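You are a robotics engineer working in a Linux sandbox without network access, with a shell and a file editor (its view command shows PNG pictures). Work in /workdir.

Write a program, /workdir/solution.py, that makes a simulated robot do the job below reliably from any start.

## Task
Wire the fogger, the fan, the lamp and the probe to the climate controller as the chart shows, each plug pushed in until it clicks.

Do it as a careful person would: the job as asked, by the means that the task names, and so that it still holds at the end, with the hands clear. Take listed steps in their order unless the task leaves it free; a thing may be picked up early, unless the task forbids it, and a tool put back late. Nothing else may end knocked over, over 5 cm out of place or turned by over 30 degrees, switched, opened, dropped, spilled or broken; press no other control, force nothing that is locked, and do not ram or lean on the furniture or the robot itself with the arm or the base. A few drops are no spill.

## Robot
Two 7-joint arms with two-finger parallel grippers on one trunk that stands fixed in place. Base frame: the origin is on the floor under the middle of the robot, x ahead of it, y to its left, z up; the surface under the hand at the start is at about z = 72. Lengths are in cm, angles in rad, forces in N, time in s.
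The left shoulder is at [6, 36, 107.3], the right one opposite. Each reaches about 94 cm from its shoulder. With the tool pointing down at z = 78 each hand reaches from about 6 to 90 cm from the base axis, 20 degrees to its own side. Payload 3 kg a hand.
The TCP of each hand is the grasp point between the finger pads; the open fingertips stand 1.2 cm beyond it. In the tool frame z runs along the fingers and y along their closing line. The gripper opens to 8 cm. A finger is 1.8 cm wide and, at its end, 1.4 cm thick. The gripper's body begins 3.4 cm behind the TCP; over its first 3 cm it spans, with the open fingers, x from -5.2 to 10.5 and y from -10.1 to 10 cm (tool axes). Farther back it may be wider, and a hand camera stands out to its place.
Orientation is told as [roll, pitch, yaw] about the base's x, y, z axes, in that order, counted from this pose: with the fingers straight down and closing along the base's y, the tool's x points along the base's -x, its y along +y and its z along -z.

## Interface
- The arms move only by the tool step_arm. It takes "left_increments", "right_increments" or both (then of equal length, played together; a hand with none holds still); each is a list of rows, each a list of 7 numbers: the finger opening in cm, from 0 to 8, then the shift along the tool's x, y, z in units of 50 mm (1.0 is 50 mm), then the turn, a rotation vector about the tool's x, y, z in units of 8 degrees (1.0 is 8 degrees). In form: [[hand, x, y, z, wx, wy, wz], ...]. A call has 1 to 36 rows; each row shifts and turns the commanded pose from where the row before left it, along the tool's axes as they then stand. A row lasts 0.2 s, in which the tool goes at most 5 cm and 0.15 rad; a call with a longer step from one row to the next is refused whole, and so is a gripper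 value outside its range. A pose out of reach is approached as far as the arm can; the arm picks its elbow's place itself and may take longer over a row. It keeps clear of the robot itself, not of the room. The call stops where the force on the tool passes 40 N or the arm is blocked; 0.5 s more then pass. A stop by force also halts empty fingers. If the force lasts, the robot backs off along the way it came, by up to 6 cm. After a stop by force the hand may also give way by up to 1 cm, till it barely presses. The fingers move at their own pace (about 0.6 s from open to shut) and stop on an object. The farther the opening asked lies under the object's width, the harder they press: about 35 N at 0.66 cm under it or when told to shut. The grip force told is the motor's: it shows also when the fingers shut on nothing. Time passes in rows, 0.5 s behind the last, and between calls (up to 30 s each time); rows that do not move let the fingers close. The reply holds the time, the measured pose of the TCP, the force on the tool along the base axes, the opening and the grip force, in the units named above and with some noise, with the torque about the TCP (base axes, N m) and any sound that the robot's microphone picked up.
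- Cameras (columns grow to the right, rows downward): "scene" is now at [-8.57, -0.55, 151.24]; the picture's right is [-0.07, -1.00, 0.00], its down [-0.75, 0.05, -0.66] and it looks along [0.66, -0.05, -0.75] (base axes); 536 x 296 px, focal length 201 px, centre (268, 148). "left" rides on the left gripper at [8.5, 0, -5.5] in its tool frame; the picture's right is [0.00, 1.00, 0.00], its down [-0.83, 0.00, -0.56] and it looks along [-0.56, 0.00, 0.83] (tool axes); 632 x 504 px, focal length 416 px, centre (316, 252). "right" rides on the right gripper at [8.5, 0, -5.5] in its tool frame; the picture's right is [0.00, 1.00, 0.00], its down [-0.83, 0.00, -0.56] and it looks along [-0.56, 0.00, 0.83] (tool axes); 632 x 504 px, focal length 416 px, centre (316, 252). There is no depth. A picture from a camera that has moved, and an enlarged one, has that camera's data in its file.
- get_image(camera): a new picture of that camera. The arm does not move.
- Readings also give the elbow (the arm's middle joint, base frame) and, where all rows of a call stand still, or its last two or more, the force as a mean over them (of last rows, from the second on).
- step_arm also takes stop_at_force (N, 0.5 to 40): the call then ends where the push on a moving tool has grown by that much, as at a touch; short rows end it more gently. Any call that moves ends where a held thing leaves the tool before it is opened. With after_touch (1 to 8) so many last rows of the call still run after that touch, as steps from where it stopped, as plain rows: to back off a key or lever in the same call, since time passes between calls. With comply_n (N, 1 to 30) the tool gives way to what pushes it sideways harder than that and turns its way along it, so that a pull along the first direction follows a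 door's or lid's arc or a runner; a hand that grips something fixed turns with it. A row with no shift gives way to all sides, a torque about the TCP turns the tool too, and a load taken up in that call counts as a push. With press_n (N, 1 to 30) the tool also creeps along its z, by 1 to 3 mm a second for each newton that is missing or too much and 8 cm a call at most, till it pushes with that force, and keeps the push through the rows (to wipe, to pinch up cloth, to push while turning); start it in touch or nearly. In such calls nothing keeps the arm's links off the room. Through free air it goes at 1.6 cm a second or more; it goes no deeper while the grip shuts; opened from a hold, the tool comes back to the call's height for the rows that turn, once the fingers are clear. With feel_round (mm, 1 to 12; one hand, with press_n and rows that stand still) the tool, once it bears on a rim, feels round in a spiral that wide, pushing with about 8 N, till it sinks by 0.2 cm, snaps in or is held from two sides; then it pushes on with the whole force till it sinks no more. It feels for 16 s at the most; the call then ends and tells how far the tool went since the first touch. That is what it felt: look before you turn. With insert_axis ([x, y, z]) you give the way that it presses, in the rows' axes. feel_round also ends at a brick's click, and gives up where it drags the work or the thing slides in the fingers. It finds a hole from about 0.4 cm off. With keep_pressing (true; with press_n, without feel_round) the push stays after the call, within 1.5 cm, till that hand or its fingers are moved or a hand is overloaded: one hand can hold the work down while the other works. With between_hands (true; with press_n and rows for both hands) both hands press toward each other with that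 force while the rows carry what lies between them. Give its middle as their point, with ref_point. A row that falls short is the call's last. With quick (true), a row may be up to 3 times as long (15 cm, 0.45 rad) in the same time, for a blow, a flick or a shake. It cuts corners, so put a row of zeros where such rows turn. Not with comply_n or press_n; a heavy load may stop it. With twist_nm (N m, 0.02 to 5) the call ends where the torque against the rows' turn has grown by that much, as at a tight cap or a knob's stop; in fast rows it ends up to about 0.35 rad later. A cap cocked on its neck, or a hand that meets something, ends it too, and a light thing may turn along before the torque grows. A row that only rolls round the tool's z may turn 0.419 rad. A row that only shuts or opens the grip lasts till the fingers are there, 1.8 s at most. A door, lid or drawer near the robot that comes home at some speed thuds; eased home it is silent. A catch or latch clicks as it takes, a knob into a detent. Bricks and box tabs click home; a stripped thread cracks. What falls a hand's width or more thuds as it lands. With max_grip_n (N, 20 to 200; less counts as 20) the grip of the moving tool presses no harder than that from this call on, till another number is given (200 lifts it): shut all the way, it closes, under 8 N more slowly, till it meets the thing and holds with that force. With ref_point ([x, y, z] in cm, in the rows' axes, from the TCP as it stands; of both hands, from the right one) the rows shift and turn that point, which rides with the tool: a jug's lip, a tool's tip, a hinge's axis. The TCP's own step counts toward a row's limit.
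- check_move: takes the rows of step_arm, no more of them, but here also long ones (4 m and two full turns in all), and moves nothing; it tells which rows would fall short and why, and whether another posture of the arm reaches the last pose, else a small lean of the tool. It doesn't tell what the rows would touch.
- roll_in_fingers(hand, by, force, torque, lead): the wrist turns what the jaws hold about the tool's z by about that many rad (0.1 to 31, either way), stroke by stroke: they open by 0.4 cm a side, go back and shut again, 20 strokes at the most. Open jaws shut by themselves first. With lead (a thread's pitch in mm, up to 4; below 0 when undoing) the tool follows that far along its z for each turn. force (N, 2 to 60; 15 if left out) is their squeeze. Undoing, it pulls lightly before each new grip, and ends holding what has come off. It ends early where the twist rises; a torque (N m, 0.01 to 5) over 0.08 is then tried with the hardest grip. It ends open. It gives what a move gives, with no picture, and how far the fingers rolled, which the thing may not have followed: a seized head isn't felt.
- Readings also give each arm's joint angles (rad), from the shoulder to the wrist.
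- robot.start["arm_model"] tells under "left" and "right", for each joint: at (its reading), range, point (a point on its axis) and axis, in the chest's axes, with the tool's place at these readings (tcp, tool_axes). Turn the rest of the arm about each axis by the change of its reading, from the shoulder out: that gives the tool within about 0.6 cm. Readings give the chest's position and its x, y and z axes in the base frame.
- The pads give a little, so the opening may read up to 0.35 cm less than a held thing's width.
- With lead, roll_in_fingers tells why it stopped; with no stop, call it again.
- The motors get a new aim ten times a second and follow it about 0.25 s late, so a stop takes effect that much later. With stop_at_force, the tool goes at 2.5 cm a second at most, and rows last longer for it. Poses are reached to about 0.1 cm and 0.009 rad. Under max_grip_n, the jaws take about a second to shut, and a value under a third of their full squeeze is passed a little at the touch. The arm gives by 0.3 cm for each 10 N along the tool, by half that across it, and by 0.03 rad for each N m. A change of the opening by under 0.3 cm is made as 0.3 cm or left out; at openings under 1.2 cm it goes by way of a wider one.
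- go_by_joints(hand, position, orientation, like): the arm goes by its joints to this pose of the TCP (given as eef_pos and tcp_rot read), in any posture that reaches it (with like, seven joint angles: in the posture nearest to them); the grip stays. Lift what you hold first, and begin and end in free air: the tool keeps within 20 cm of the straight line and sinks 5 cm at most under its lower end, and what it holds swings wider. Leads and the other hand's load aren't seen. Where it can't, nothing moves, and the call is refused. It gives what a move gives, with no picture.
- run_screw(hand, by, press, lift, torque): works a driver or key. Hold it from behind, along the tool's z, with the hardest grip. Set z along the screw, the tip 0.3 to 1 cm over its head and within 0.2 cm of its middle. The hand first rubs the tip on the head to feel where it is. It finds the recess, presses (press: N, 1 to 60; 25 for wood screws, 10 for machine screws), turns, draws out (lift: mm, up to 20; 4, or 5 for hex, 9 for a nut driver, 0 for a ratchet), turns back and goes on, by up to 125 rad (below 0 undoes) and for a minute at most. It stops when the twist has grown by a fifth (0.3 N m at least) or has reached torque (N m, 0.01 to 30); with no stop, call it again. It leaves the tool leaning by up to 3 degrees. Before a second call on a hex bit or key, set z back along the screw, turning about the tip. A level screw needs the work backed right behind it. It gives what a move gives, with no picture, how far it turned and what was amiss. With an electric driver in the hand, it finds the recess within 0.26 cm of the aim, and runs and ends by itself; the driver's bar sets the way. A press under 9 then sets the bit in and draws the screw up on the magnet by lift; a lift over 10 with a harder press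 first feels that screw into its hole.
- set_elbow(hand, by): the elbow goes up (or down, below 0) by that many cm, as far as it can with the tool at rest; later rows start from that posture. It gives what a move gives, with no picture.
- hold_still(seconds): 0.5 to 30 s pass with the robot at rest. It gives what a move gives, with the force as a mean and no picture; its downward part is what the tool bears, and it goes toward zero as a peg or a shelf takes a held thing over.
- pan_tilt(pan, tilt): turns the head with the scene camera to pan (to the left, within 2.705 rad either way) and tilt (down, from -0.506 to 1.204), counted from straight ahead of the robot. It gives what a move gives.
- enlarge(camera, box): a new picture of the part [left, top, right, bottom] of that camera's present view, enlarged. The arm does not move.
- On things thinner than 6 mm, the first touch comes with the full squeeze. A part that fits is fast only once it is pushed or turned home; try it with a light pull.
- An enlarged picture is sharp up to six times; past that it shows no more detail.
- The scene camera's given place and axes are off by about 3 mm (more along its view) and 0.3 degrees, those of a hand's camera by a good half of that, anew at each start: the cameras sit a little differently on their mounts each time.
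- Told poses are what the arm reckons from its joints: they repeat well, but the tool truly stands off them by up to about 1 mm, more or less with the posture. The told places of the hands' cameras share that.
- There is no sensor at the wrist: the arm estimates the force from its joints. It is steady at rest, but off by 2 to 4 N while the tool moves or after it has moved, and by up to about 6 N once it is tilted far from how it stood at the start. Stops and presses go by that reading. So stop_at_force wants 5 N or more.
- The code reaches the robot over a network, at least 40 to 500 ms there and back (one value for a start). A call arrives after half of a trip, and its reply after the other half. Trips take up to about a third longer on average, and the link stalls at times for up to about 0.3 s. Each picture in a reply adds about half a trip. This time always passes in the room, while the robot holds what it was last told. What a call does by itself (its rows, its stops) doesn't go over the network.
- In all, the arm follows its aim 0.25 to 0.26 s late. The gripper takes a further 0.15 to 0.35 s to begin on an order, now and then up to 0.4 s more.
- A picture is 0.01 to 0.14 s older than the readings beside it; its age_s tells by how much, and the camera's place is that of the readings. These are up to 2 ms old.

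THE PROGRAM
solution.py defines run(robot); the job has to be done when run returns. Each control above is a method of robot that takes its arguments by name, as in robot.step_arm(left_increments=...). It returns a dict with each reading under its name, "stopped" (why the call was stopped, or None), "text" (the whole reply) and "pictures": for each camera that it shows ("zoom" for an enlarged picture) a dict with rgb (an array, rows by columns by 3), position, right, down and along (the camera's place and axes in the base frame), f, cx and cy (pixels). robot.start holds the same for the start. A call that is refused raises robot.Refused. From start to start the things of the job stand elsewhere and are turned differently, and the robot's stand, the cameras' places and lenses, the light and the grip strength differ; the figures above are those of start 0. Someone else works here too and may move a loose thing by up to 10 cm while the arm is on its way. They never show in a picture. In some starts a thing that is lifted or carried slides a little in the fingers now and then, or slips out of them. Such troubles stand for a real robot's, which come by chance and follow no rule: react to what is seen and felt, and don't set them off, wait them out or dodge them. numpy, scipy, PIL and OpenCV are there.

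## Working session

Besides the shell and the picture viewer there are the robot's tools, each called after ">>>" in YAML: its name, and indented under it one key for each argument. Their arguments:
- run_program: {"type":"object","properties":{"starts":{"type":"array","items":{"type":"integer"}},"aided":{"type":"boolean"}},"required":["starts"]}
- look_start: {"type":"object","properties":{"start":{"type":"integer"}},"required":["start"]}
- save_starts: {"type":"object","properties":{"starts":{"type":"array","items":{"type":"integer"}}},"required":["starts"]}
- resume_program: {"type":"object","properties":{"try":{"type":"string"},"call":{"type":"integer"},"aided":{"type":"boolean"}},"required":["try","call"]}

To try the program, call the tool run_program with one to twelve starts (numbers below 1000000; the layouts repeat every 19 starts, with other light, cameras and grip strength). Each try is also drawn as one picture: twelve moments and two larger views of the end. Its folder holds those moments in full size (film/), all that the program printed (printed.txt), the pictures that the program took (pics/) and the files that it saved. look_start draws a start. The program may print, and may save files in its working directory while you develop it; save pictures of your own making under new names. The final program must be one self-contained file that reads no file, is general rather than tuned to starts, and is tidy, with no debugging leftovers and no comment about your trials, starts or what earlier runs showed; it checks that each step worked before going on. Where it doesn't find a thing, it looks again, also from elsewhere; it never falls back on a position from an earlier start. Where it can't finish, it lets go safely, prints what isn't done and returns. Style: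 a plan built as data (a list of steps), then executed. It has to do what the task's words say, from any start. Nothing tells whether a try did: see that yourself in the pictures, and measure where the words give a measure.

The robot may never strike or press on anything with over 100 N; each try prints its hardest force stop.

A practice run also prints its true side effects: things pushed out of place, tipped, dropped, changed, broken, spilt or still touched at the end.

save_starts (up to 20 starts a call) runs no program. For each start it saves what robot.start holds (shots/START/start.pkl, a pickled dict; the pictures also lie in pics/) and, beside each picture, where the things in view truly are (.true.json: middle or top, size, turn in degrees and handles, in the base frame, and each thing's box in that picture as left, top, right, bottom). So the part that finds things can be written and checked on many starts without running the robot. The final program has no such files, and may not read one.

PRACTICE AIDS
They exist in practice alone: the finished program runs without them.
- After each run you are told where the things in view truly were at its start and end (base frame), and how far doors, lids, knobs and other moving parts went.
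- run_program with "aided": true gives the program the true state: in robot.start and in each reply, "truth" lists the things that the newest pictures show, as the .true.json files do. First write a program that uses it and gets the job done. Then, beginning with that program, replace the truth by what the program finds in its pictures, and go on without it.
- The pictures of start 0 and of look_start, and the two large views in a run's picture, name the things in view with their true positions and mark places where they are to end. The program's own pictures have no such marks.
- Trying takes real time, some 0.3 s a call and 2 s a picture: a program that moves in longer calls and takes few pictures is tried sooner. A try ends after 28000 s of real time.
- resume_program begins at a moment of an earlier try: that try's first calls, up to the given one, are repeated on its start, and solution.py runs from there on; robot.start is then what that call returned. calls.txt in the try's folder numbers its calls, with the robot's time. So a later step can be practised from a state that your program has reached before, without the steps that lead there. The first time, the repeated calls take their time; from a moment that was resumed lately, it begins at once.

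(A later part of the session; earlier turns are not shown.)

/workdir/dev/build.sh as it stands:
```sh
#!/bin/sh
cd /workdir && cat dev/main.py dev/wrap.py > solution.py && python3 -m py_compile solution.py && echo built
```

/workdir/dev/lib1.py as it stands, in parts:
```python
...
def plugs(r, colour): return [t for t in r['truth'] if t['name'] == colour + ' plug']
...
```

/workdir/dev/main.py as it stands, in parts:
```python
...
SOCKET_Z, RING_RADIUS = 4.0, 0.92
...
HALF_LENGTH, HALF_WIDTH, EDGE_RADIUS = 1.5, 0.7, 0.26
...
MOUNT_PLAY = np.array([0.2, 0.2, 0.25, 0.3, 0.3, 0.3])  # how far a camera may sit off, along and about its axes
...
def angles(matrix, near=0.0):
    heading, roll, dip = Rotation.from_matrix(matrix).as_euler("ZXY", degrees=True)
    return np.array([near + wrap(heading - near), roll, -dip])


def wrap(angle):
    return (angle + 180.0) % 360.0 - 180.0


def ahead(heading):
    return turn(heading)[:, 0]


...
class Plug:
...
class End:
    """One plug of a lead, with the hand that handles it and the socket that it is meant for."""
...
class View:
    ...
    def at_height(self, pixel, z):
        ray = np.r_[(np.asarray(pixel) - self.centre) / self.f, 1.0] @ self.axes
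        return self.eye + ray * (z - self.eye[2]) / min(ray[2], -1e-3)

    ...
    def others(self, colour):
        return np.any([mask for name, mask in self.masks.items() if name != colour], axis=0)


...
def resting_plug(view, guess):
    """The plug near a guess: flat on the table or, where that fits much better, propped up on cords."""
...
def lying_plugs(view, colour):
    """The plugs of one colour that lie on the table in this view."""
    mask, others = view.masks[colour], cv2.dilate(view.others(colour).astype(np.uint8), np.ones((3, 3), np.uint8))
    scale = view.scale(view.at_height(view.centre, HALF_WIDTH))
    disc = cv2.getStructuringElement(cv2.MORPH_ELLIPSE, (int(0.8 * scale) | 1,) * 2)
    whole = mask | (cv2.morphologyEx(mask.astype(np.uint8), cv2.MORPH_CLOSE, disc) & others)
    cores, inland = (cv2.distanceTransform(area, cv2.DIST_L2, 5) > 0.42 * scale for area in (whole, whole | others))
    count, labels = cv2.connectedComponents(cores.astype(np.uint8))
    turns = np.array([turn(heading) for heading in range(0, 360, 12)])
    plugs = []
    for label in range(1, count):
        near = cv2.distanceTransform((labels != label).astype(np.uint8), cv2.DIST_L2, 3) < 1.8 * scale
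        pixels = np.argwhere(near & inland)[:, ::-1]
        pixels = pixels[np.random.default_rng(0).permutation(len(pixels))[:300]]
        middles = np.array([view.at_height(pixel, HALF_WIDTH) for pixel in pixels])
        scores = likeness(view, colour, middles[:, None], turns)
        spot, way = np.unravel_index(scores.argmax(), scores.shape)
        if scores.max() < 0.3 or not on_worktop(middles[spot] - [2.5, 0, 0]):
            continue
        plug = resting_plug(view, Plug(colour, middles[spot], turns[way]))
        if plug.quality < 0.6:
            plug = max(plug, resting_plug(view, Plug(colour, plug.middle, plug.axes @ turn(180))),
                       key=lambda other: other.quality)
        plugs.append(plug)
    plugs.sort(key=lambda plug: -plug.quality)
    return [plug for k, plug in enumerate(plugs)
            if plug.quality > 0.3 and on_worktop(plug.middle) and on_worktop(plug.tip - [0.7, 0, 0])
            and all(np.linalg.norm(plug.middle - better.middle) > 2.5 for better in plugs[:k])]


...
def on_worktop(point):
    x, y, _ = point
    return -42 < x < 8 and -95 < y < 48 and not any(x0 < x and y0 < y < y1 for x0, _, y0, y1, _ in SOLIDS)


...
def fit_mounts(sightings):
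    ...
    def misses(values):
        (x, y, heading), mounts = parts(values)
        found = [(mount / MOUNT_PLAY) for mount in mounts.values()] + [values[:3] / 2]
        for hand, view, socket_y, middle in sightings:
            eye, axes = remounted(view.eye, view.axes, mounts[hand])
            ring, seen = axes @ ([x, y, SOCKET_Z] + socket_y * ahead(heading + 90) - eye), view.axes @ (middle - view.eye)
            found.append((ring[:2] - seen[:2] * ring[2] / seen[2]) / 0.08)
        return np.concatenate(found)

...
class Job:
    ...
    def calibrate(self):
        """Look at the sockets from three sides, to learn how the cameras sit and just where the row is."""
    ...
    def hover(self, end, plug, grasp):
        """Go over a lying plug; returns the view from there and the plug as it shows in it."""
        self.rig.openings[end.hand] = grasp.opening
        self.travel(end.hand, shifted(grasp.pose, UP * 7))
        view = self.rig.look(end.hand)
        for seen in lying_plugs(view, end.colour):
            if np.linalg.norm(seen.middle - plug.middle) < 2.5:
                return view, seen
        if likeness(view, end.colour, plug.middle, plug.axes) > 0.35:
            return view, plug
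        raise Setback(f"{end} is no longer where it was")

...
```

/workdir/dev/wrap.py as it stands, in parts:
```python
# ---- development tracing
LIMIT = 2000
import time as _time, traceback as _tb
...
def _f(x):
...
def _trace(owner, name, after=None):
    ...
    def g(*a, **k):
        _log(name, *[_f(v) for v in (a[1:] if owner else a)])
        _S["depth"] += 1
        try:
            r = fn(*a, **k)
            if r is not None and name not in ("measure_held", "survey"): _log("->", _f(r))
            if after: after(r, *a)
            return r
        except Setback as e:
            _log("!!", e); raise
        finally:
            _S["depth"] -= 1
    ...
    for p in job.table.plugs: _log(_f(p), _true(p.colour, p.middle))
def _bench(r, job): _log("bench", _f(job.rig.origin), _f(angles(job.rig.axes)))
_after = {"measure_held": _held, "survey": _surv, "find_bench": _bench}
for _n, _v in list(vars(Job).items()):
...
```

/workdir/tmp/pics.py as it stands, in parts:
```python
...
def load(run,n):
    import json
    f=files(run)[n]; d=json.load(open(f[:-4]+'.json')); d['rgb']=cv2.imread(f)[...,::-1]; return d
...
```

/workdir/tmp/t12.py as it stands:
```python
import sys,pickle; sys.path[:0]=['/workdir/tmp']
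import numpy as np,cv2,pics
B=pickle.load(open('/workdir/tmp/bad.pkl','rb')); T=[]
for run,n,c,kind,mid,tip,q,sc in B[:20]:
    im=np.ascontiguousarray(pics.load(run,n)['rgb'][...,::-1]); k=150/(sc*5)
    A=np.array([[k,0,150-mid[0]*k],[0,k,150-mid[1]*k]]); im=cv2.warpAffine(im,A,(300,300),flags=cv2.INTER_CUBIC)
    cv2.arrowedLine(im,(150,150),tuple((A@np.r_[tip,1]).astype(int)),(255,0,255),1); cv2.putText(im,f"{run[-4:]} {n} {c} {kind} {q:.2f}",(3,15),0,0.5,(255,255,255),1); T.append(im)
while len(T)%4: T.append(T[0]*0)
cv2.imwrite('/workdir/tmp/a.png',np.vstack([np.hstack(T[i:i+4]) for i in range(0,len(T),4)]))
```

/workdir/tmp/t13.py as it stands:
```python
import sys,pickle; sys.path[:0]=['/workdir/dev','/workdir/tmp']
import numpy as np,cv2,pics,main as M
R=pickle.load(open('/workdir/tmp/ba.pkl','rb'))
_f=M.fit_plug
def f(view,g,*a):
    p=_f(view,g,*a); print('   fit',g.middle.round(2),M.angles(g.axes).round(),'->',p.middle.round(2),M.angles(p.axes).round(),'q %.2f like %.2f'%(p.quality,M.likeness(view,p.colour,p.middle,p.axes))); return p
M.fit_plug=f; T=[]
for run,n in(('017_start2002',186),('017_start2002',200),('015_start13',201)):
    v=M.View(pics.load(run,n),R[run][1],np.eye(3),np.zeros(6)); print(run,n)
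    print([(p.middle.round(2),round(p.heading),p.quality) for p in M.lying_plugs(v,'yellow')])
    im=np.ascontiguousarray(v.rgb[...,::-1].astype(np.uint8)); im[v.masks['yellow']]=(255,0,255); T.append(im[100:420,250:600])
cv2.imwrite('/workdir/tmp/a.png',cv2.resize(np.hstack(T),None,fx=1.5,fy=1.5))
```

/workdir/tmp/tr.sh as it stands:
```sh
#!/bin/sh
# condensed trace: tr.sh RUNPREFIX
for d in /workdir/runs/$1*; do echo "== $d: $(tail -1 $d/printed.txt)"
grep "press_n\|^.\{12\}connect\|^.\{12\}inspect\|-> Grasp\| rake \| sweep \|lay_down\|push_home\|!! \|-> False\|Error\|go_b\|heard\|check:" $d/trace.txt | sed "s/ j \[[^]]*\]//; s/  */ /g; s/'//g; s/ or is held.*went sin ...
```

View /workdir/tmp/a.png

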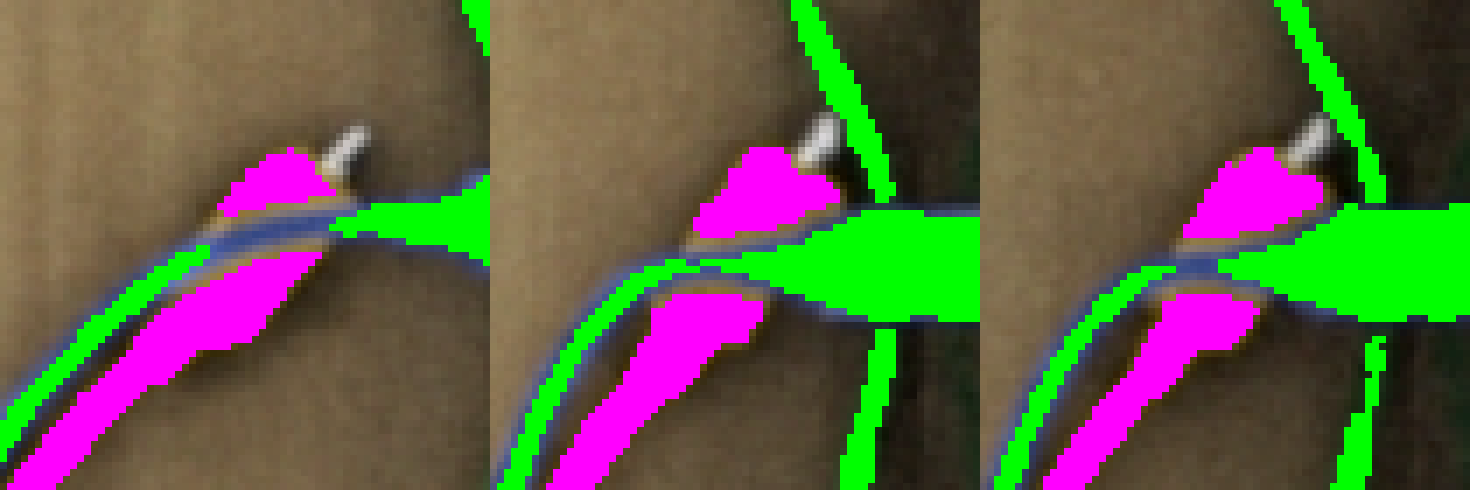

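```bash
cd /workdir && python3 - <<'E'
p='dev/main.py'; s=open(p).read()
def rep(a,b):
    global s
    assert s.count(a)==1,(s.count(a),a)
    s=s.replace(a,b)
rep('''    mask, others = view.masks[colour], cv2.dilate(view.others(colour).astype(np.uint8), np.ones((3, 3), np.uint8))
''','')
rep('''    whole = mask | (cv2.morphologyEx(mask.astype(np.uint8), cv2.MORPH_CLOSE, disc) & others)
    cores, inland = (cv2.distanceTransform(area, cv2.DIST_L2, 5) > 0.42 * scale for area in (whole, whole | others))
''','''    whole = cv2.morphologyEx(view.masks[colour].astype(np.uint8), cv2.MORPH_CLOSE, disc)
    cores = cv2.distanceTransform(whole, cv2.DIST_L2, 5) > 0.42 * scale
''')
rep('''        pixels = np.argwhere(near & inland)[:, ::-1]
        pixels = pixels[np.random.default_rng(0).permutation(len(pixels))[:300]]
        middles = np.array([view.at_height(pixel, HALF_WIDTH) for pixel in pixels])
''','''        pixels = np.argwhere(near)[:, ::-1]
        pixels = pixels[(pixels % round(scale / 5) == 0).all(1)]
        middles = np.array([view.at_height(pixel, HALF_WIDTH) for pixel in pixels])
''')
rep("round(scale / 5)","max(1, round(scale / 5))")
open(p,'w').write(s)
E
time OMP_NUM_THREADS=1 python3 tmp/t11.py | grep -v "lost 0 new 0"; python3 tmp/t12.py
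```

```text
015_start10 n=16 err [ 0.02 -0.05] h -0.14 (0.0s)    40 same, q 0.99->0.99, propped 0, lost 0 new 2
015_start5 n=16 err [-0.11  0.04] h 0.20 (0.1s)    44 same, q 0.97->0.98, propped 0, lost 1 new 0
016_start35 n=16 err [-0.   -0.01] h -0.11 (0.0s)    73 same, q 0.98->0.98, propped 0, lost 0 new 1
017_start2002 n=18 err [ 0.09 -0.11] h -0.04 (0.1s)    70 same, q 0.94->0.96, propped 2, lost 2 new 2
017_start2003 n=16 err [-0.   -0.08] h -0.16 (0.0s)    70 same, q 0.97->0.97, propped 0, lost 1 new 0
018_start3002 n=16 err [0.06 0.07] h 0.15 (0.1s)    91 same, q 0.96->0.98, propped 0, lost 3 new 1
018_start3007 n=16 err [-0.08  0.1 ] h 0.04 (0.0s)    57 same, q 0.95->0.95, propped 0, lost 1 new 1
018_start3008 n=17 err [-0.04  0.06] h 0.27 (0.1s)    61 same, q 0.98->0.97, propped 0, lost 1 new 1
real	2m19.507s
user	4m34.237s
sys	0m2.164s
```

View /workdir/tmp/a.png

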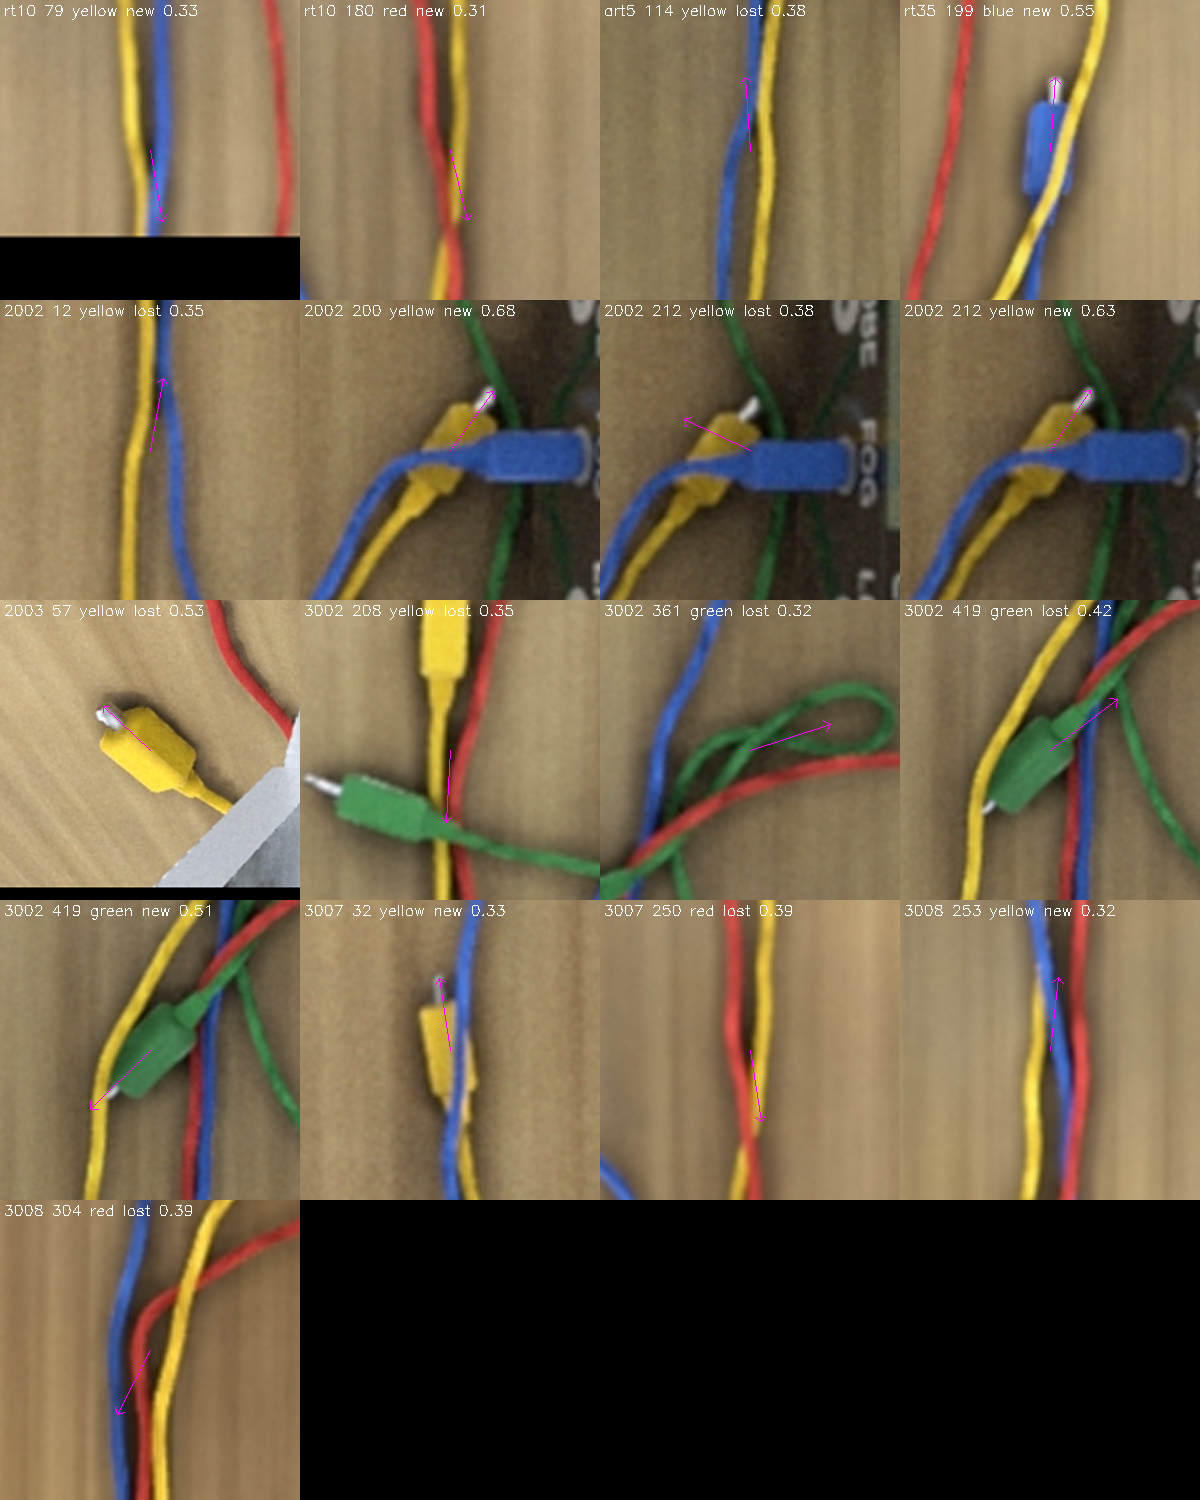

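```bash
cd /workdir && sed -i "s/for run,n in((.*/for run,n in(('017_start2003',57),):/; s/T.append(im\[100:420,250:600\])/T.append(im)/" tmp/t13.py && python3 tmp/t13.py | tail -25
```

```text
017_start2003 57
   fit [-16.58   1.11   0.7 ] [-36.   0.  -0.] -> [-16.05   1.97   0.7 ] [-36.   0.  -0.] q 0.22 like 0.07
   fit [-16.26   1.7    1.07] [-36. -25. -12.] -> [-15.92   2.09   0.76] [-46. -24.  -8.] q 0.27 like 0.38
   fit [-16.26   1.7    1.07] [-36. -25.  12.] -> [-16.     2.06   0.76] [-27. -40.  10.] q 0.24 like 0.48
   fit [-16.26   1.7    1.07] [-36.  25. -12.] -> [-16.16   1.75   0.65] [-16.  34.  10.] q 0.28 like 0.16
   fit [-16.26   1.7    1.07] [-36.  25.  12.] -> [-15.92   2.42   1.12] [-37.  23.   2.] q 0.40 like 0.11
   fit [-16.05   1.97   0.7 ] [144.  -0.   0.] -> [-16.1    1.99   0.7 ] [147.  -0.   0.] q 0.19 like -0.33
   fit [-15.74   2.53   1.07] [144. -25. -12.] -> [-16.13   3.03   1.2 ] [122. -34.  10.] q 0.27 like -0.24
   fit [-15.74   2.53   1.07] [144. -25.  12.] -> [-15.7    3.04   1.42] [135. -29.   4.] q 0.26 like -0.26
   fit [-15.74   2.53   1.07] [144.  25. -12.] -> [-15.83   2.57   1.05] [153.  37.  -7.] q 0.21 like 0.02
   fit [-15.74   2.53   1.07] [144.  25.  12.] -> [-15.83   2.67   1.09] [141.  35.   7.] q 0.22 like 0.02
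[]
```

View /workdir/tmp/a.png

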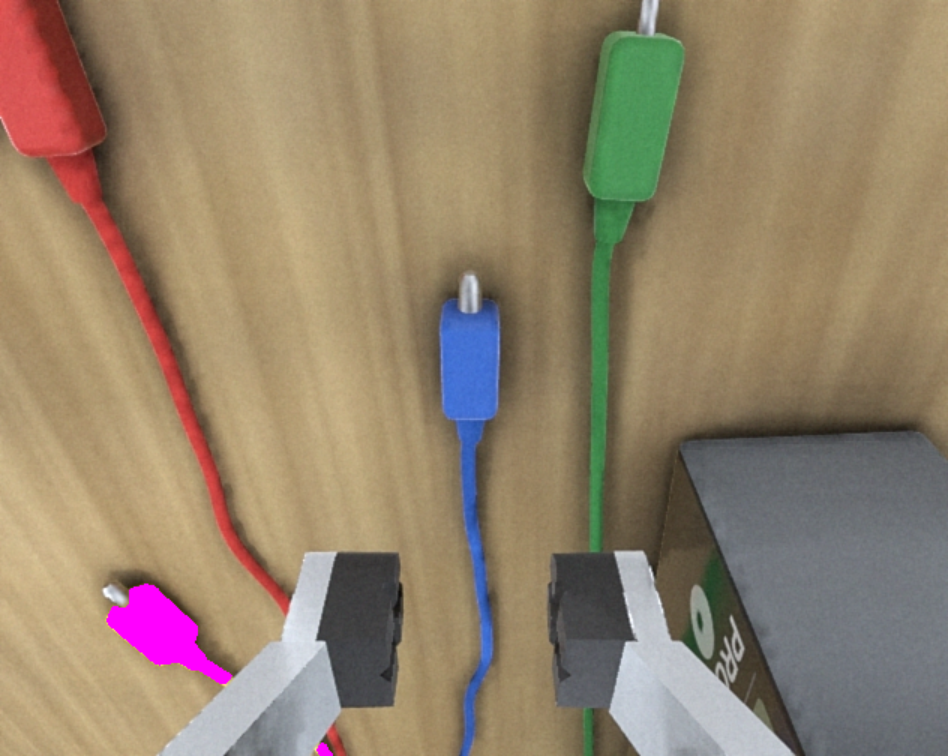

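```bash
cd /workdir && python3 - <<'E'
p='dev/main.py'; s=open(p).read()
a=s.index("        spot, way = np.unravel_index(scores.argmax(), scores.shape)\n"); b=s.index("    plugs.sort(key=lambda plug: -plug.quality)")
s=s[:a]+'''        for _ in range(2):  # the best match and, unless it is clear, the best one that points the other way
            spot, way = np.unravel_index(scores.argmax(), scores.shape)
            if scores.max() > 0.3 and on_worktop(middles[spot] - [2.5, 0, 0]):
                plugs.append(resting_plug(view, Plug(colour, middles[spot], turns[way])))
                if plugs[-1].quality > 0.6:
                    break
            scores[:, turns[:, :, 0] @ turns[way, :, 0] > 0] = 0
'''+s[b:]
open(p,'w').write(s)
E
time OMP_NUM_THREADS=1 python3 tmp/t11.py | grep -v "lost 0 new 0"; python3 tmp/t10.py; python3 - <<'E'
import pickle
for b in pickle.load(open('/workdir/tmp/bad.pkl','rb')): print(b[:4], round(b[6],2))
E
sed -n '/^def resting_plug/,/^def lead_across/p' /workdir/dev/main.py; awk 'length > 120 {print FNR": "length}' /workdir/dev/main.py
```

```text
015_start10 n=16 err [ 0.02 -0.05] h -0.14 (0.0s)    40 same, q 0.99->0.99, propped 0, lost 0 new 2
015_start5 n=16 err [-0.11  0.04] h 0.20 (0.0s)    44 same, q 0.97->0.98, propped 0, lost 1 new 0
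016_start1000 n=18 err [-0.08  0.05] h -0.03 (0.0s)    36 same, q 0.98->0.98, propped 0, lost 0 new 1
016_start35 n=16 err [-0.   -0.01] h -0.11 (0.0s)    73 same, q 0.98->0.98, propped 0, lost 0 new 1
017_start2002 n=18 err [ 0.09 -0.11] h -0.04 (0.1s)    70 same, q 0.94->0.96, propped 2, lost 2 new 2
018_start3002 n=16 err [0.06 0.07] h 0.15 (0.1s)    91 same, q 0.96->0.98, propped 0, lost 3 new 1
018_start3004 n=16 err [ 0.11 -0.1 ] h -0.16 (0.0s)    69 same, q 0.97->0.96, propped 0, lost 0 new 1
018_start3007 n=16 err [-0.08  0.1 ] h 0.04 (0.0s)    57 same, q 0.95->0.95, propped 0, lost 1 new 3
018_start3008 n=17 err [-0.04  0.06] h 0.27 (0.1s)    61 same, q 0.98->0.97, propped 0, lost 1 new 2
417 [(array([-14.3, -14.2,   0.7]), -139, np.float64(0.42))]
419 [(array([-14.4, -13.9,   1.1]), -135, np.float64(0.5))]
423 [(array([-14.3, -14. ,   1. ]), -136, np.float64(0.55))]
434 [(array([-14.3, -14. ,   1. ]), -135, np.float64(0.58))]
454 [(array([-14.2, -14.2,   0.7]), -140, np.float64(0.55))]
459 [(array([-14.5, -14. ,   1. ]), -135, np.float64(0.49))]
467 [(array([-14.4, -13.9,   1.1]), -134, np.float64(0.5))]
471 []
('015_start10', 79, 'yellow', 'new') 0.33
('015_start10', 180, 'red', 'new') 0.31
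('015_start5', 114, 'yellow', 'lost') 0.38
('016_start1000', 162, 'yellow', 'new') 0.4
('016_start35', 199, 'blue', 'new') 0.55
('017_start2002', 12, 'yellow', 'lost') 0.35
('017_start2002', 200, 'yellow', 'new') 0.68
('017_start2002', 212, 'yellow', 'lost') 0.38
('017_start2002', 212, 'yellow', 'new') 0.63
('018_start3002', 208, 'yellow', 'lost') 0.35
('018_start3002', 361, 'green', 'lost') 0.32
('018_start3002', 419, 'green', 'lost') 0.42
('018_start3002', 419, 'green', 'new') 0.51
('018_start3004', 51, 'red', 'new') 0.36
('018_start3007', 32, 'yellow', 'new') 0.33
('018_start3007', 250, 'red', 'lost') 0.39
('018_start3007', 250, 'red', 'new') 0.36
('018_start3007', 250, 'yellow', 'new') 0.34
('018_start3008', 253, 'yellow', 'new') 0.32
('018_start3008', 284, 'red', 'new') 0.39
('018_start3008', 304, 'red', 'lost') 0.39
def resting_plug(view, guess):
    """The plug near a guess: flat on the table or, where that fits much better, propped up on cords."""
    def on_table(middle, axes):
        return view.at_height(view.project(middle), -(BODY @ axes[2]).min())

    best = fit_plug(view, guess, (1, 1, 0.01, 0.1, 0.1, 30))
    to_beat = best.quality + 0.2
    for roll, tilt in product((-25, 25), (-12, 12)):
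        if to_beat < 1:
            axes = guess.axes @ turn(0, roll, tilt)
            plug = fit_plug(view, Plug(guess.colour, on_table(guess.middle, axes), axes), (1, 1, 0.3, 15, 8, 30))
            if plug.quality > to_beat:
                heading = np.degrees(np.arctan2(plug.axes[1, 0], plug.axes[0, 0]))
                to_beat = plug.quality
                best = Plug(guess.colour, on_table(plug.middle, plug.axes), turn(heading), plug.quality - 0.2)
    best.quality *= likeness(view, best.colour, best.middle, best.axes)
    return best


def lying_plugs(view, colour):
    """The plugs of one colour that lie on the table in this view."""
    scale = view.scale(view.at_height(view.centre, HALF_WIDTH))
    disc = cv2.getStructuringElement(cv2.MORPH_ELLIPSE, (int(0.8 * scale) | 1,) * 2)
    whole = cv2.morphologyEx(view.masks[colour].astype(np.uint8), cv2.MORPH_CLOSE, disc)
    cores = cv2.distanceTransform(whole, cv2.DIST_L2, 5) > 0.42 * scale
    count, labels = cv2.connectedComponents(cores.astype(np.uint8))
    turns = np.array([turn(heading) for heading in range(0, 360, 12)])
    plugs = []
    for label in range(1, count):
        near = cv2.distanceTransform((labels != label).astype(np.uint8), cv2.DIST_L2, 3) < 1.8 * scale
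        pixels = np.argwhere(near)[:, ::-1]
        pixels = pixels[(pixels % max(1, round(scale / 5)) == 0).all(1)]
        middles = np.array([view.at_height(pixel, HALF_WIDTH) for pixel in pixels])
        scores = likeness(view, colour, middles[:, None], turns)
        for _ in range(2):  # the best match and, unless it is clear, the best one that points the other way
            spot, way = np.unravel_index(scores.argmax(), scores.shape)
            if scores.max() > 0.3 and on_worktop(middles[spot] - [2.5, 0, 0]):
                plugs.append(resting_plug(view, Plug(colour, middles[spot], turns[way])))
                if plugs[-1].quality > 0.6:
                    break
            scores[:, turns[:, :, 0] @ turns[way, :, 0] > 0] = 0
    plugs.sort(key=lambda plug: -plug.quality)
    return [plug for k, plug in enumerate(plugs)
            if plug.quality > 0.3 and on_worktop(plug.middle) and on_worktop(plug.tip - [0.7, 0, 0])
            and all(np.linalg.norm(plug.middle - better.middle) > 2.5 for better in plugs[:k])]


def lead_across(view, plug, rear, reach):
461: 122
real	2m27.572s
user	4m48.908s
sys	0m2.667s
```

```bash
cd /workdir && python3 - <<'E'
p='dev/main.py'; s=open(p).read()
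def rep(a,b):
    global s
    assert s.count(a)==1,(s.count(a),a)
    s=s.replace(a,b)
rep("plug.middle, plug.axes) > 0.35:","plug.middle, plug.axes) > 0.45:")
rep('''            ring, seen = axes @ ([x, y, SOCKET_Z] + socket_y * ahead(heading + 90) - eye), view.axes @ (middle - view.eye)
''','''            ring = axes @ ([x, y, SOCKET_Z] + socket_y * ahead(heading + 90) - eye)
            seen = view.axes @ (middle - view.eye)
''')
rep("[(mount / MOUNT_PLAY) for","[mount / MOUNT_PLAY for")
open(p,'w').write(s)
p='dev/wrap.py'; s=open(p).read()
rep('''_f(angles(job.rig.axes)))''','''_f(angles(job.rig.axes)), *[_f(m) for m in job.rig.mounts.values()])''')
rep('''"find_bench": _bench}''','''"find_bench": _bench, "calibrate": _bench}''')
rep('''name not in ("measure_held", "survey")''','''name not in ("measure_held", "survey", "hover")''')
rep("LIMIT = 2000","LIMIT = 1300")
open(p,'w').write(s)
E
sh dev/build.sh
```

```text
built
```

>>> run_program:
  starts: [3002,3012,3013,3014]
  aided: true

```text
start 3002: the program ran to its end; ended at 501 s after 348 calls; force stops 0; side effects: none; picture: runs/019_start3002/film.png
truly, at the start (base frame, cm): blue lead middle [53.8, 3.8, 72.2]; blue plug middle [50.8, 32.1, 72.7], turned 6.0 degrees; blue plug middle [56.6, -24.6, 72.7], turned -174.0 degrees; yellow lead middle [62.0, -4.5, 72.3]; yellow plug middle [66.5, 27.0, 72.7], turned -7.0 degrees; yellow plug middle [58.1, -36.2, 72.7], turned 172.0 degrees; red lead middle [65.6, 2.4, 72.2]; red plug middle [60.0, 37.3, 72.7], turned 5.0 degrees; red plug middle [70.7, -32.6, 72.7], turned -171.0 degrees; green lead middle [69.4, 13.7, 72.4]; green plug middle [72.5, 30.1, 72.7], turned -4.0 degrees
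truly, at the end (base frame, cm): blue lead middle [62.7, 3.6, 73.3]; blue plug middle [71.9, 25.5, 76.0], turned -89.0 degrees; blue plug middle [72.0, -17.0, 76.0], turned -90.0 degrees; yellow lead middle [61.9, -4.0, 73.3]; yellow plug middle [72.0, 20.5, 76.0], turned -89.0 degrees; yellow plug middle [72.0, -28.9, 76.0], turned -92.0 degrees; red lead middle [62.8, -10.9, 73.4]; red plug middle [72.0, 15.5, 76.0], turned -90.0 degrees; red plug middle [72.0, -40.9, 76.0], turned -90.0 degrees; green lead middle [65.9, 15.9, 74.2]; green plug middle [72.2, 30.5, 76.0], turned -89.0 degrees
sim 500 s, real 1217 s, 348 calls

start 3012: the program ran to its end; ended at 512 s after 344 calls; force stops 0; side effects: none; picture: runs/019_start3012/film.png
truly, at the start (base frame, cm): blue lead middle [56.5, -10.1, 72.2]; blue plug middle [53.2, 18.2, 72.7], turned 7.0 degrees; blue plug middle [59.8, -38.4, 72.7], turned -173.0 degrees; yellow lead middle [46.9, -14.4, 72.2]; yellow plug middle [48.4, -46.3, 72.7], turned -177.0 degrees; red lead middle [45.6, 0.8, 72.3]; red plug middle [52.6, 35.1, 72.7], turned -9.0 degrees; green lead middle [59.2, 7.2, 72.3]; green plug middle [61.5, 27.9, 72.7], turned -7.0 degrees; wiring chart middle [87.5, 1.4, 90.3], turned -83.0 degrees
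truly, at the end (base frame, cm): blue lead middle [52.4, -5.9, 73.5]; blue plug middle [62.0, 15.5, 76.0], turned -90.0 degrees; blue plug middle [62.0, -26.9, 76.0], turned -91.0 degrees; yellow lead middle [51.8, -14.4, 73.6]; yellow plug middle [61.9, 10.5, 76.0], turned -89.0 degrees; yellow plug middle [62.0, -39.0, 76.0], turned -90.0 degrees; red lead middle [51.5, -22.6, 73.3]; red plug middle [61.9, 5.5, 76.0], turned -89.0 degrees; red plug middle [62.0, -50.9, 76.0], turned -91.0 degrees; green lead middle [55.3, 5.6, 73.2]; green plug middle [62.2, 20.5, 76.0], turned -90.0 degrees
sim 510 s, real 984 s, 344 calls

start 3013: the program ran to its end; ended at 922 s after 595 calls; force stops 0; side effects: none; picture: runs/019_start3013/film.png
truly, at the start (base frame, cm): blue lead middle [49.1, -4.6, 72.3]; blue plug middle [48.0, 23.8, 72.7], turned 7.0 degrees; yellow lead middle [57.2, -13.5, 72.2]; yellow plug middle [61.0, 18.2, 72.7], turned -14.0 degrees; yellow plug middle [55.3, -45.4, 72.7], turned 177.0 degrees; red lead middle [43.7, -1.1, 72.3]; red plug middle [51.6, 33.4, 72.7], turned -19.0 degrees; red plug middle [37.9, -36.1, 72.7], turned 173.0 degrees; green lead middle [60.6, 7.8, 72.4]; green plug middle [57.0, 21.6, 72.7], turned -4.0 degrees; wiring chart middle [88.8, -15.6, 90.3], turned -99.0 degrees
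truly, at the end (base frame, cm): blue lead middle [52.8, -6.0, 72.9]; blue plug middle [61.9, 15.5, 75.9], turned -89.0 degrees; blue plug middle [62.0, -27.0, 75.9], turned -91.0 degrees; yellow lead middle [55.3, -12.6, 73.7]; yellow plug middle [62.0, 10.5, 76.0], turned -90.0 degrees; yellow plug middle [62.0, -38.9, 76.0], turned -91.0 degrees; red lead middle [55.4, -19.4, 73.8]; red plug middle [61.9, 5.6, 76.0], turned -91.0 degrees; red plug middle [61.9, -50.9, 76.0], turned -92.0 degrees; green lead middle [57.1, 5.5, 74.4]; green plug middle [62.2, 20.5, 76.0], turned -90.0 degrees; wiring chart middle [88.8, -15.6, 90.3], turned -99.0 degrees
Trying again: a cord holds back the green plug for the PROBE socket
Trying again: a cord holds back the green plug for the PROBE socket
Trying again: a cord holds back the green plug for the PROBE socket
sim 920 s, real 2521 s, 595 calls

start 3014: the program ran to its end; ended at 440 s after 296 calls; force stops 0; side effects: none; picture: runs/019_start3014/film.png
truly, at the start (base frame, cm): blue lead middle [45.4, -2.4, 72.3]; blue plug middle [46.4, 25.6, 72.7], turned 0.0 degrees; blue plug middle [35.4, -27.7, 72.7], turned 136.0 degrees; yellow lead middle [50.7, -20.6, 72.2]; yellow plug middle [57.5, 10.7, 72.7], turned -12.0 degrees; yellow plug middle [44.0, -51.9, 72.7], turned 168.0 degrees; red lead middle [46.0, -11.9, 72.3]; red plug middle [40.0, 22.8, 72.7], turned 11.0 degrees; red plug middle [52.6, -46.2, 72.7], turned -179.0 degrees; green lead middle [59.7, 7.4, 72.3]; green plug middle [58.5, 27.5, 72.7], turned -6.0 degrees; wiring chart middle [91.7, 1.0, 90.3], turned -79.0 degrees
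truly, at the end (base frame, cm): blue lead middle [52.4, -5.7, 73.5]; blue plug middle [62.0, 15.5, 76.0], turned -90.0 degrees; blue plug middle [62.0, -26.9, 76.0], turned -92.0 degrees; yellow lead middle [51.7, -14.4, 73.5]; yellow plug middle [61.9, 10.5, 76.0], turned -89.0 degrees; yellow plug middle [62.0, -38.9, 76.0], turned -91.0 degrees; red lead middle [51.8, -22.6, 73.3]; red plug middle [62.0, 5.5, 76.0], turned -90.0 degrees; red plug middle [62.0, -50.9, 76.0], turned -91.0 degrees; green lead middle [55.9, 5.3, 73.1]; green plug middle [62.2, 20.5, 76.0], turned -90.0 degrees
sim 438 s, real 891 s, 296 calls
```

```bash
cd /workdir && grep -h "bench \[" runs/019*/trace.txt; for d in runs/019*; do grep -A1 'fit_ring' $d/trace.txt | grep -- '->' | sed 's/.*(\[//; s/\].*//' | tr '\n' ';'; echo; done; sh tmp/tr.sh 019_start3013 140
```

```text
   4    3.8   bench [73.59 22.95 72] [0.6 0 -0] [0 0 0 0 0 0] [0 0 0 0 0 0]
  27   34.0   bench [73.53 23.08 72] [0.16 0 -0] [0.06 -0.18 0.36 0.34 -0.07 -0.16] [-0.11 -0.07 -0.25 -0.3 0.05 0.14]
   4    3.1   bench [63.65 12.86 72] [-0.07 0 -0] [0 0 0 0 0 0] [0 0 0 0 0 0]
  27   35.0   bench [63.6 12.85 72] [-0.15 0 -0] [0.08 0.08 -0.15 -0.06 0.06 -0.24] [0.2 -0.04 0.12 0.06 0.23 -0.08]
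   4    3.4   bench [63.37 12.92 72] [0.06 0 -0] [0 0 0 0 0 0] [0 0 0 0 0 0]
  27   32.6   bench [63.38 13.09 72] [0.01 0 -0] [-0.17 -0.09 0.46 0.07 -0.25 0.14] [0.01 0.04 -0.09 -0.16 0.28 -0.05]
   4    4.1   bench [63.29 12.85 72] [0.14 0 -0] [0 0 0 0 0 0] [0 0 0 0 0 0]
  27   37.1   bench [63.45 13.06 72] [0.19 0 -0] [-0.04 0.1 0.54 -0.11 -0.18 0.23] [0.06 0.14 0.08 -0.01 0.04 0.05]
-0.22 -39.88 4.27;-0.59 -51.76 4.46;-0.61 -63.58 4.37;-0.66 7.49 4.55;-0.98 2.52 4.76;-1.11 -2.37 4.82;-1.06 -7.31 4.74;-0.72 -39.72 4.26;-0.91 -51.54 4.4;-0.88 -63.47 4.02;-0.57 -51.9 3.56;-0.78 -63.87 3.76;-0.06 7.81 4.29;-0.23 2.79 4.56;-0.32 -2.18 4.63;-0.42 -7.13 4.72;-0.14 7.62 4.39;-0.29 2.6 4.58;-0.41 -2.32 4.69;-0.4 -7.32 4.56;-0.01 2.42 3.98;0.11 -40.02 3.73;-0.03 -7.53 3.91;0.04 -64.15 3.75;-0.09 -2.5 4.07;0.09 -52.11 3.81;0.01 7.44 3.89;
-0.64 -40.15 4.63;-0.51 -51.94 4.54;-0.37 -63.86 4.44;-0.03 7.49 4;-0.22 2.57 4.23;-0.22 -2.36 4.25;-0.2 -7.32 4.25;-0.3 -40.09 4.44;-0.24 -51.99 4.33;-0.23 -63.91 4.35;-0.08 -51.89 4.18;-0.13 -63.78 4.33;-0.24 7.56 4.19;-0.21 2.59 4.17;-0.34 -2.34 4.52;-0.05 -7.42 3.86;0.01 7.7 3.79;-0.09 2.63 4.02;-0.1 -2.34 4.08;-0.01 -7.39 3.92;0.03 2.52 3.93;0.11 -40.03 3.83;0.06 -7.47 3.92;0.11 -64.08 3.75;-0.01 -2.46 3.98;0.16 -52.03 3.85;0.08 7.52 3.79;
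-0.12 -39.65 4.16;-0 -51.59 3.99;-0.1 -63.47 4.06;-0.19 7.57 4.22;-0.34 2.62 4.38;-0.44 -2.26 4.49;-0.37 -7.25 4.42;-0.36 -39.76 4.23;-0.47 -51.62 4.45;-0.26 -63.67 3.86;-0.04 -51.85 3.8;-0.11 -63.85 3.9;-0.01 7.56 4.44;0.04 2.57 4.3;-0.02 -2.4 4.41;-0.1 -7.34 4.58;0.11 7.49 4.15;0.01 2.44 4.33;-0.05 -2.52 4.43;0 -7.54 4.3;0.22 2.39 3.78;0.11 -40.06 3.73;0.2 -7.62 3.68;0.01 -63.97 3.68;0.16 -2.62 3.84;0.09 -52.06 3.77;0.26 7.4 3.61;0.27 7.42 3.62;0.27 7.42 3.59;0.26 7.42 3.62;0.27 7.38 3.58;
-0.33 -39.84 4.38;-0.39 -51.62 4.43;-0.2 -63.61 4.2;-0.35 7.66 4.41;-0.43 2.69 4.49;-0.46 -2.26 4.52;-0.52 -7.19 4.57;0.11 -39.98 4.4;0.13 -51.9 4.29;-0.03 -63.68 4.62;0.26 -51.85 4.26;0.27 -63.78 4.2;0.09 7.65 4.46;0.01 2.65 4.63;-0.04 -2.32 4.71;0.1 -7.39 4.36;0.2 7.71 4.37;0.12 2.66 4.51;0.04 -2.3 4.66;0.1 -7.33 4.54;0.09 2.45 3.83;0.14 -39.95 3.82;0.06 -7.57 3.85;0.13 -63.84 3.8;0.03 -2.56 3.91;0.13 -51.97 3.83;0.14 7.45 3.76;
== /workdir/runs/019_start3013: sim 920 s, real 2521 s, 595 calls
 30 33.5 -> Grasp([-6.59 8.59 1.6 41.15 0 45] open 4.8 straight False cost 7.4)
 38 45.4 lay_down green/left Plug(green [-6.46 8.33 0.7] [86.15 0 -0] q0.73)
 50 62.0 -> Grasp([-4.04 5.19 1.6 21.57 0 45] open 6.4 straight False cost 8.3)
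 50 62.0 rake yellow/left Plug(yellow [-3.84 5.26 0.7] [86.57 0 -0] q0.98)
 62 80.4 -> Grasp([-7.4 5.23 1.6 37.91 0 45] open 5.6 straight False cost 7.7)
 62 80.4 rake yellow/left Plug(yellow [-7.23 5.36 0.7] [92.91 0 0] q0.97)
 74 98.8 -> Grasp([-10.95 3.82 1.98 87.98 0 45] open 3.2 straight True cost 2.5)
 82 110.6 lay_down yellow/left Plug(yellow [-11.11 4.76 0.7] [102.98 0 -0] q0.94)
 97 130.9 -> Grasp([-8.02 -52.61 1.6 -57.17 0 45] open 4.0 straight False cost 6.3)
 105 142.4 lay_down yellow/right Plug(yellow [-7.91 -52.79 0.7] [-92.17 0 0] q0.85)
 116 159.0 connect blue/left
 120 163.0 -> Grasp([-15.16 9.71 1.98 100.79 0 45] open 2.5 straight True cost 1.5)
 123 166.6 sweep blue/left Plug(blue [-15.47 10.67 0.7] [100.33 0 0] q0.96) red
 132 182.2 . go_b l 0 {hand: left} [-16.99 -1.96 35.99 89.91 0.24 33.92] F [0.3, 1.1, -1.2] w 0.0 el 121 
 135 183.5 -> Grasp([-15.13 9.69 1.98 99.87 0 45] open 2.5 straight True cost 1.5)
 151 207.8 . step l 10 {25, fr: 3} [-2.27 2.31 5.5 -0.53 0.82 41.2] F [-1.6, 1.3, -3.4] w 1.31 el 122: [0.79, -0.02, 0.19] heard: snap
 157 216.0 connect blue/right
 161 220.1 -> Grasp([-14.15 -45.75 1.6 -95.58 0 45] open 2.5 straight True cost 0.0)
 179 244.8 . step r 10 {25, fr: 3} [-2.42 -39.78 4.76 -0.8 -15.04 44.47] F [3.1, -0.5, 1.2] w 1.33 el 59: [0.7, 0.03, 0.1] heard: snap
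 192 260.8 connect red/left
 196 264.8 -> Grasp([-8.89 18.21 1.6 63.77 0 45] open 2.5 straight True cost 0.0)
 213 298.3 . step l 10 {25, fr: 3} [-2.31 -7.61 4.95 -0.94 0.08 44.63] F [-0.4, 0.4, -0.3] w 1.33 el 117: [0.71, -0.02, 0.07] heard: snap
 219 306.4 connect red/right
 223 309.7 -> Grasp([-25.43 -47.92 1.6 -97.87 0 45] open 2.5 straight True cost 0.0)
 242 340.9 . step r 10 {25, fr: 3} [-2.44 -64.02 4.82 0.28 0.08 44] F [0.6, -1.6, 0.9] w 1.33 el 26: [0.63, -0.01, 0.09] heard: snap
 252 355.8 . go_b r 0 {hand: right} [-16.99 -43.01 36 -89.88 0 34.21] F [-0.2, 0.8, -1.8] w 2.62 el 55 
 256 358.8 -> Grasp([-13.48 -12.94 1.94 211.71 0 20] open 3.2 straight False cost 7.1)
 265 373.2 lay_down green/left Plug(green [-13.48 -12.94 0.7] [-133.29 0 -0] q0.84)
 269 381.2 !! a cord holds back the green plug for the PROBE socket
 279 398.4 -> Grasp([-13.76 -12.41 1.98 41.03 0 45] open 2.5 straight False cost 7.5)
 282 402.1 sweep green/left Plug(green [-14.01 -11.98 0.98] [-146.4 0 -0] q0.59) yellow
 293 416.5 -> Grasp([-13.24 -10.54 1.94 210.12 0 20] open 3.2 straight False cost 7.1)
 297 423.2 sweep green/left Plug(green [-13.24 -10.18 1.03] [-142.39 0 -0] q0.53) red
 307 442.1 . go_b l 0 {hand: left} [-16.97 -1.98 36.04 90.16 0.1 33.92] F [0.2, 0.4, -1.7] w 0.0 el 121 
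 310 443.5 -> Grasp([-13.27 -10.74 1.94 214.75 0 20] open 2.5 straight False cost 6.1)
 319 458.4 lay_down green/left Plug(green [-13.27 -10.74 0.7] [-145.25 0 0] q0.86)
 323 465.2 !! a cord holds back the green plug for the PROBE socket
 331 482.8 . go_b l 0 {hand: left} [-16.96 -1.98 35.98 89.75 0 33.98] F [-1.1, -0.6, -0.7] w 2.58 el 121 
 336 489.3 connect yellow/left
 340 494.6 -> Grasp([-24.26 -5.36 1.6 154.45 0 45] open 2.5 straight True cost 0.0)
 357 522.3 . step l 10 {25, fr: 3} [-2.31 -2.63 4.99 -0.21 0 44.4] F [-4.9, 0.2, -2.8] w 1.33 el 117: [0.62, 0.03, 0.09] heard: snap
 363 530.5 connect yellow/right
 367 535.1 -> Grasp([-18.06 -44.23 1.6 -124.67 0 45] open 2.5 straight True cost 0.0)
 386 563.4 . step r 10 {25, fr: 3} [-2.41 -51.85 4.87 1.28 -15.39 44.25] F [0.0, 0.5, -1.6] w 1.33 el 50: [0.78, 0.06, 0.13] heard: snap
 395 574.6 . go_b r 0 {hand: right} [-17.03 -42.96 35.98 -90 0 34.09] F [-1.0, -0.2, -2.7] w 2.62 el 55 
 395 574.6 connect green/left
 399 578.5 -> Grasp([-12.77 -8.39 1.94 182.37 0 20] open 2.5 straight False cost 6.1)
 403 585.1 sweep green/left Plug(green [-12.79 -8.43 0.99] [-175.91 0 -0] q0.66) yellow
 415 606.3 -> Grasp([-11.85 -8.69 1.94 193.73 0 20] open 2.5 straight False cost 6.1)
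 424 620.6 lay_down green/left Plug(green [-11.85 -8.69 0.7] [-166.27 0 -0] q0.87)
 428 627.7 !! a cord holds back the green plug for the PROBE socket
 438 644.6 -> Grasp([-11.55 -9.28 1.94 205.85 0 20] open 2.5 straight False cost 6.1)
 442 651.2 sweep green/left Plug(green [-11.27 -9.11 0.7] [-152.96 0 -0] q0.70) red
 455 673.8 -> Grasp([-10.89 -9.77 1.94 214.16 0 20] open 2.5 straight False cost 6.1)
 464 688.6 lay_down green/left Plug(green [-10.89 -9.77 0.7] [-145.84 0 -0] q0.89)
 477 704.4 -> Grasp([-14.29 -10.21 1.98 140.28 0 45] open 2.5 straight True cost 1.5)
 494 745.8 . step l 10 {25, fr: 3} [-3.17 7 4.12 -0.73 0.56 46.01] F [-8.2, 1.8, 1.1] w 1.39 el 116 went since the first touch: [0.03, -0.36
 495 747.2 . step l 4 {30} [-3.12 7 4.17 -0.71 0.08 45.38] F [-29.0, 2.8, 7.9] w 1.39 el 116 
 496 749.7 . step l 9 {30} [-3.08 6.94 3.81 -1.1 0.25 52.03] F [-31.9, 2.9, 8.2] w 1.39 el 116 
 497 752.9 . step l 13 {30} [-1.41 6.89 4.43 -0.69 0.04 40.68] F [-19.5, -0.2, 5.9] w 1.39 el 116 
 498 755.4 . step l 9 {30} [-1.48 6.82 4.22 1.96 -0.12 46.3] F [-29.7, 1.4, 6.3] w 1.39 el 116 
 499 757.6 . step l 8 {30} [-1.48 6.91 4.17 -2.27 0.12 46.98] F [-30.2, -1.5, 7.5] w 1.39 el 116 
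 500 758.6 -> False
 506 762.7 lay_down green/left Plug(green [-15.03 -9.59 0.7] [140.28 0 -0] q0.95)
 518 780.0 -> Grasp([-18.34 -4.44 1.89 89.89 0 45] open 2.5 straight True cost 0.0)
 534 821.0 . step l 10 {25, fr: 3} [-3.67 7.36 4.17 -1.16 0.76 45.5] F [-7.9, -2.0, 0.6] w 1.39 el 117 went since the first touch: [0.06, -0
 542 844.4 . step l 10 {25, fr: 6} [-3.59 7.27 5.14 -0.17 0.44 45.49] F [-9.8, 2.4, 0.3] w 1.39 el 117 went since the first touch: [0.07, -0
 543 846.0 lay_down green/left Plug(green [-18.34 -3.47 1.06] [89.89 0 -0] q0.74)
 556 864.3 -> Grasp([-18.58 -4.95 1.93 111.43 0 45] open 2.5 straight True cost 0.0)
 573 898.8 . step l 10 {25, fr: 3} [-3.16 7.38 5.34 -0.73 0.28 45.49] F [-4.0, -0.8, -1.7] w 1.33 el 118: [0.48, -0.02, 0.54]
 574 900.3 . step l 4 {30} [-3.15 7.38 5.33 -0.65 0.36 45.21] F [-29.6, 2.8, 3.9] w 1.33 el 118 
 575 902.7 . step l 9 {30} [-2.35 7.36 4.79 -0.28 0.5 51.28] F [-29.9, 3.6, 0.4] w 1.33 el 118 heard: snap
 583 913.2 inspect
```

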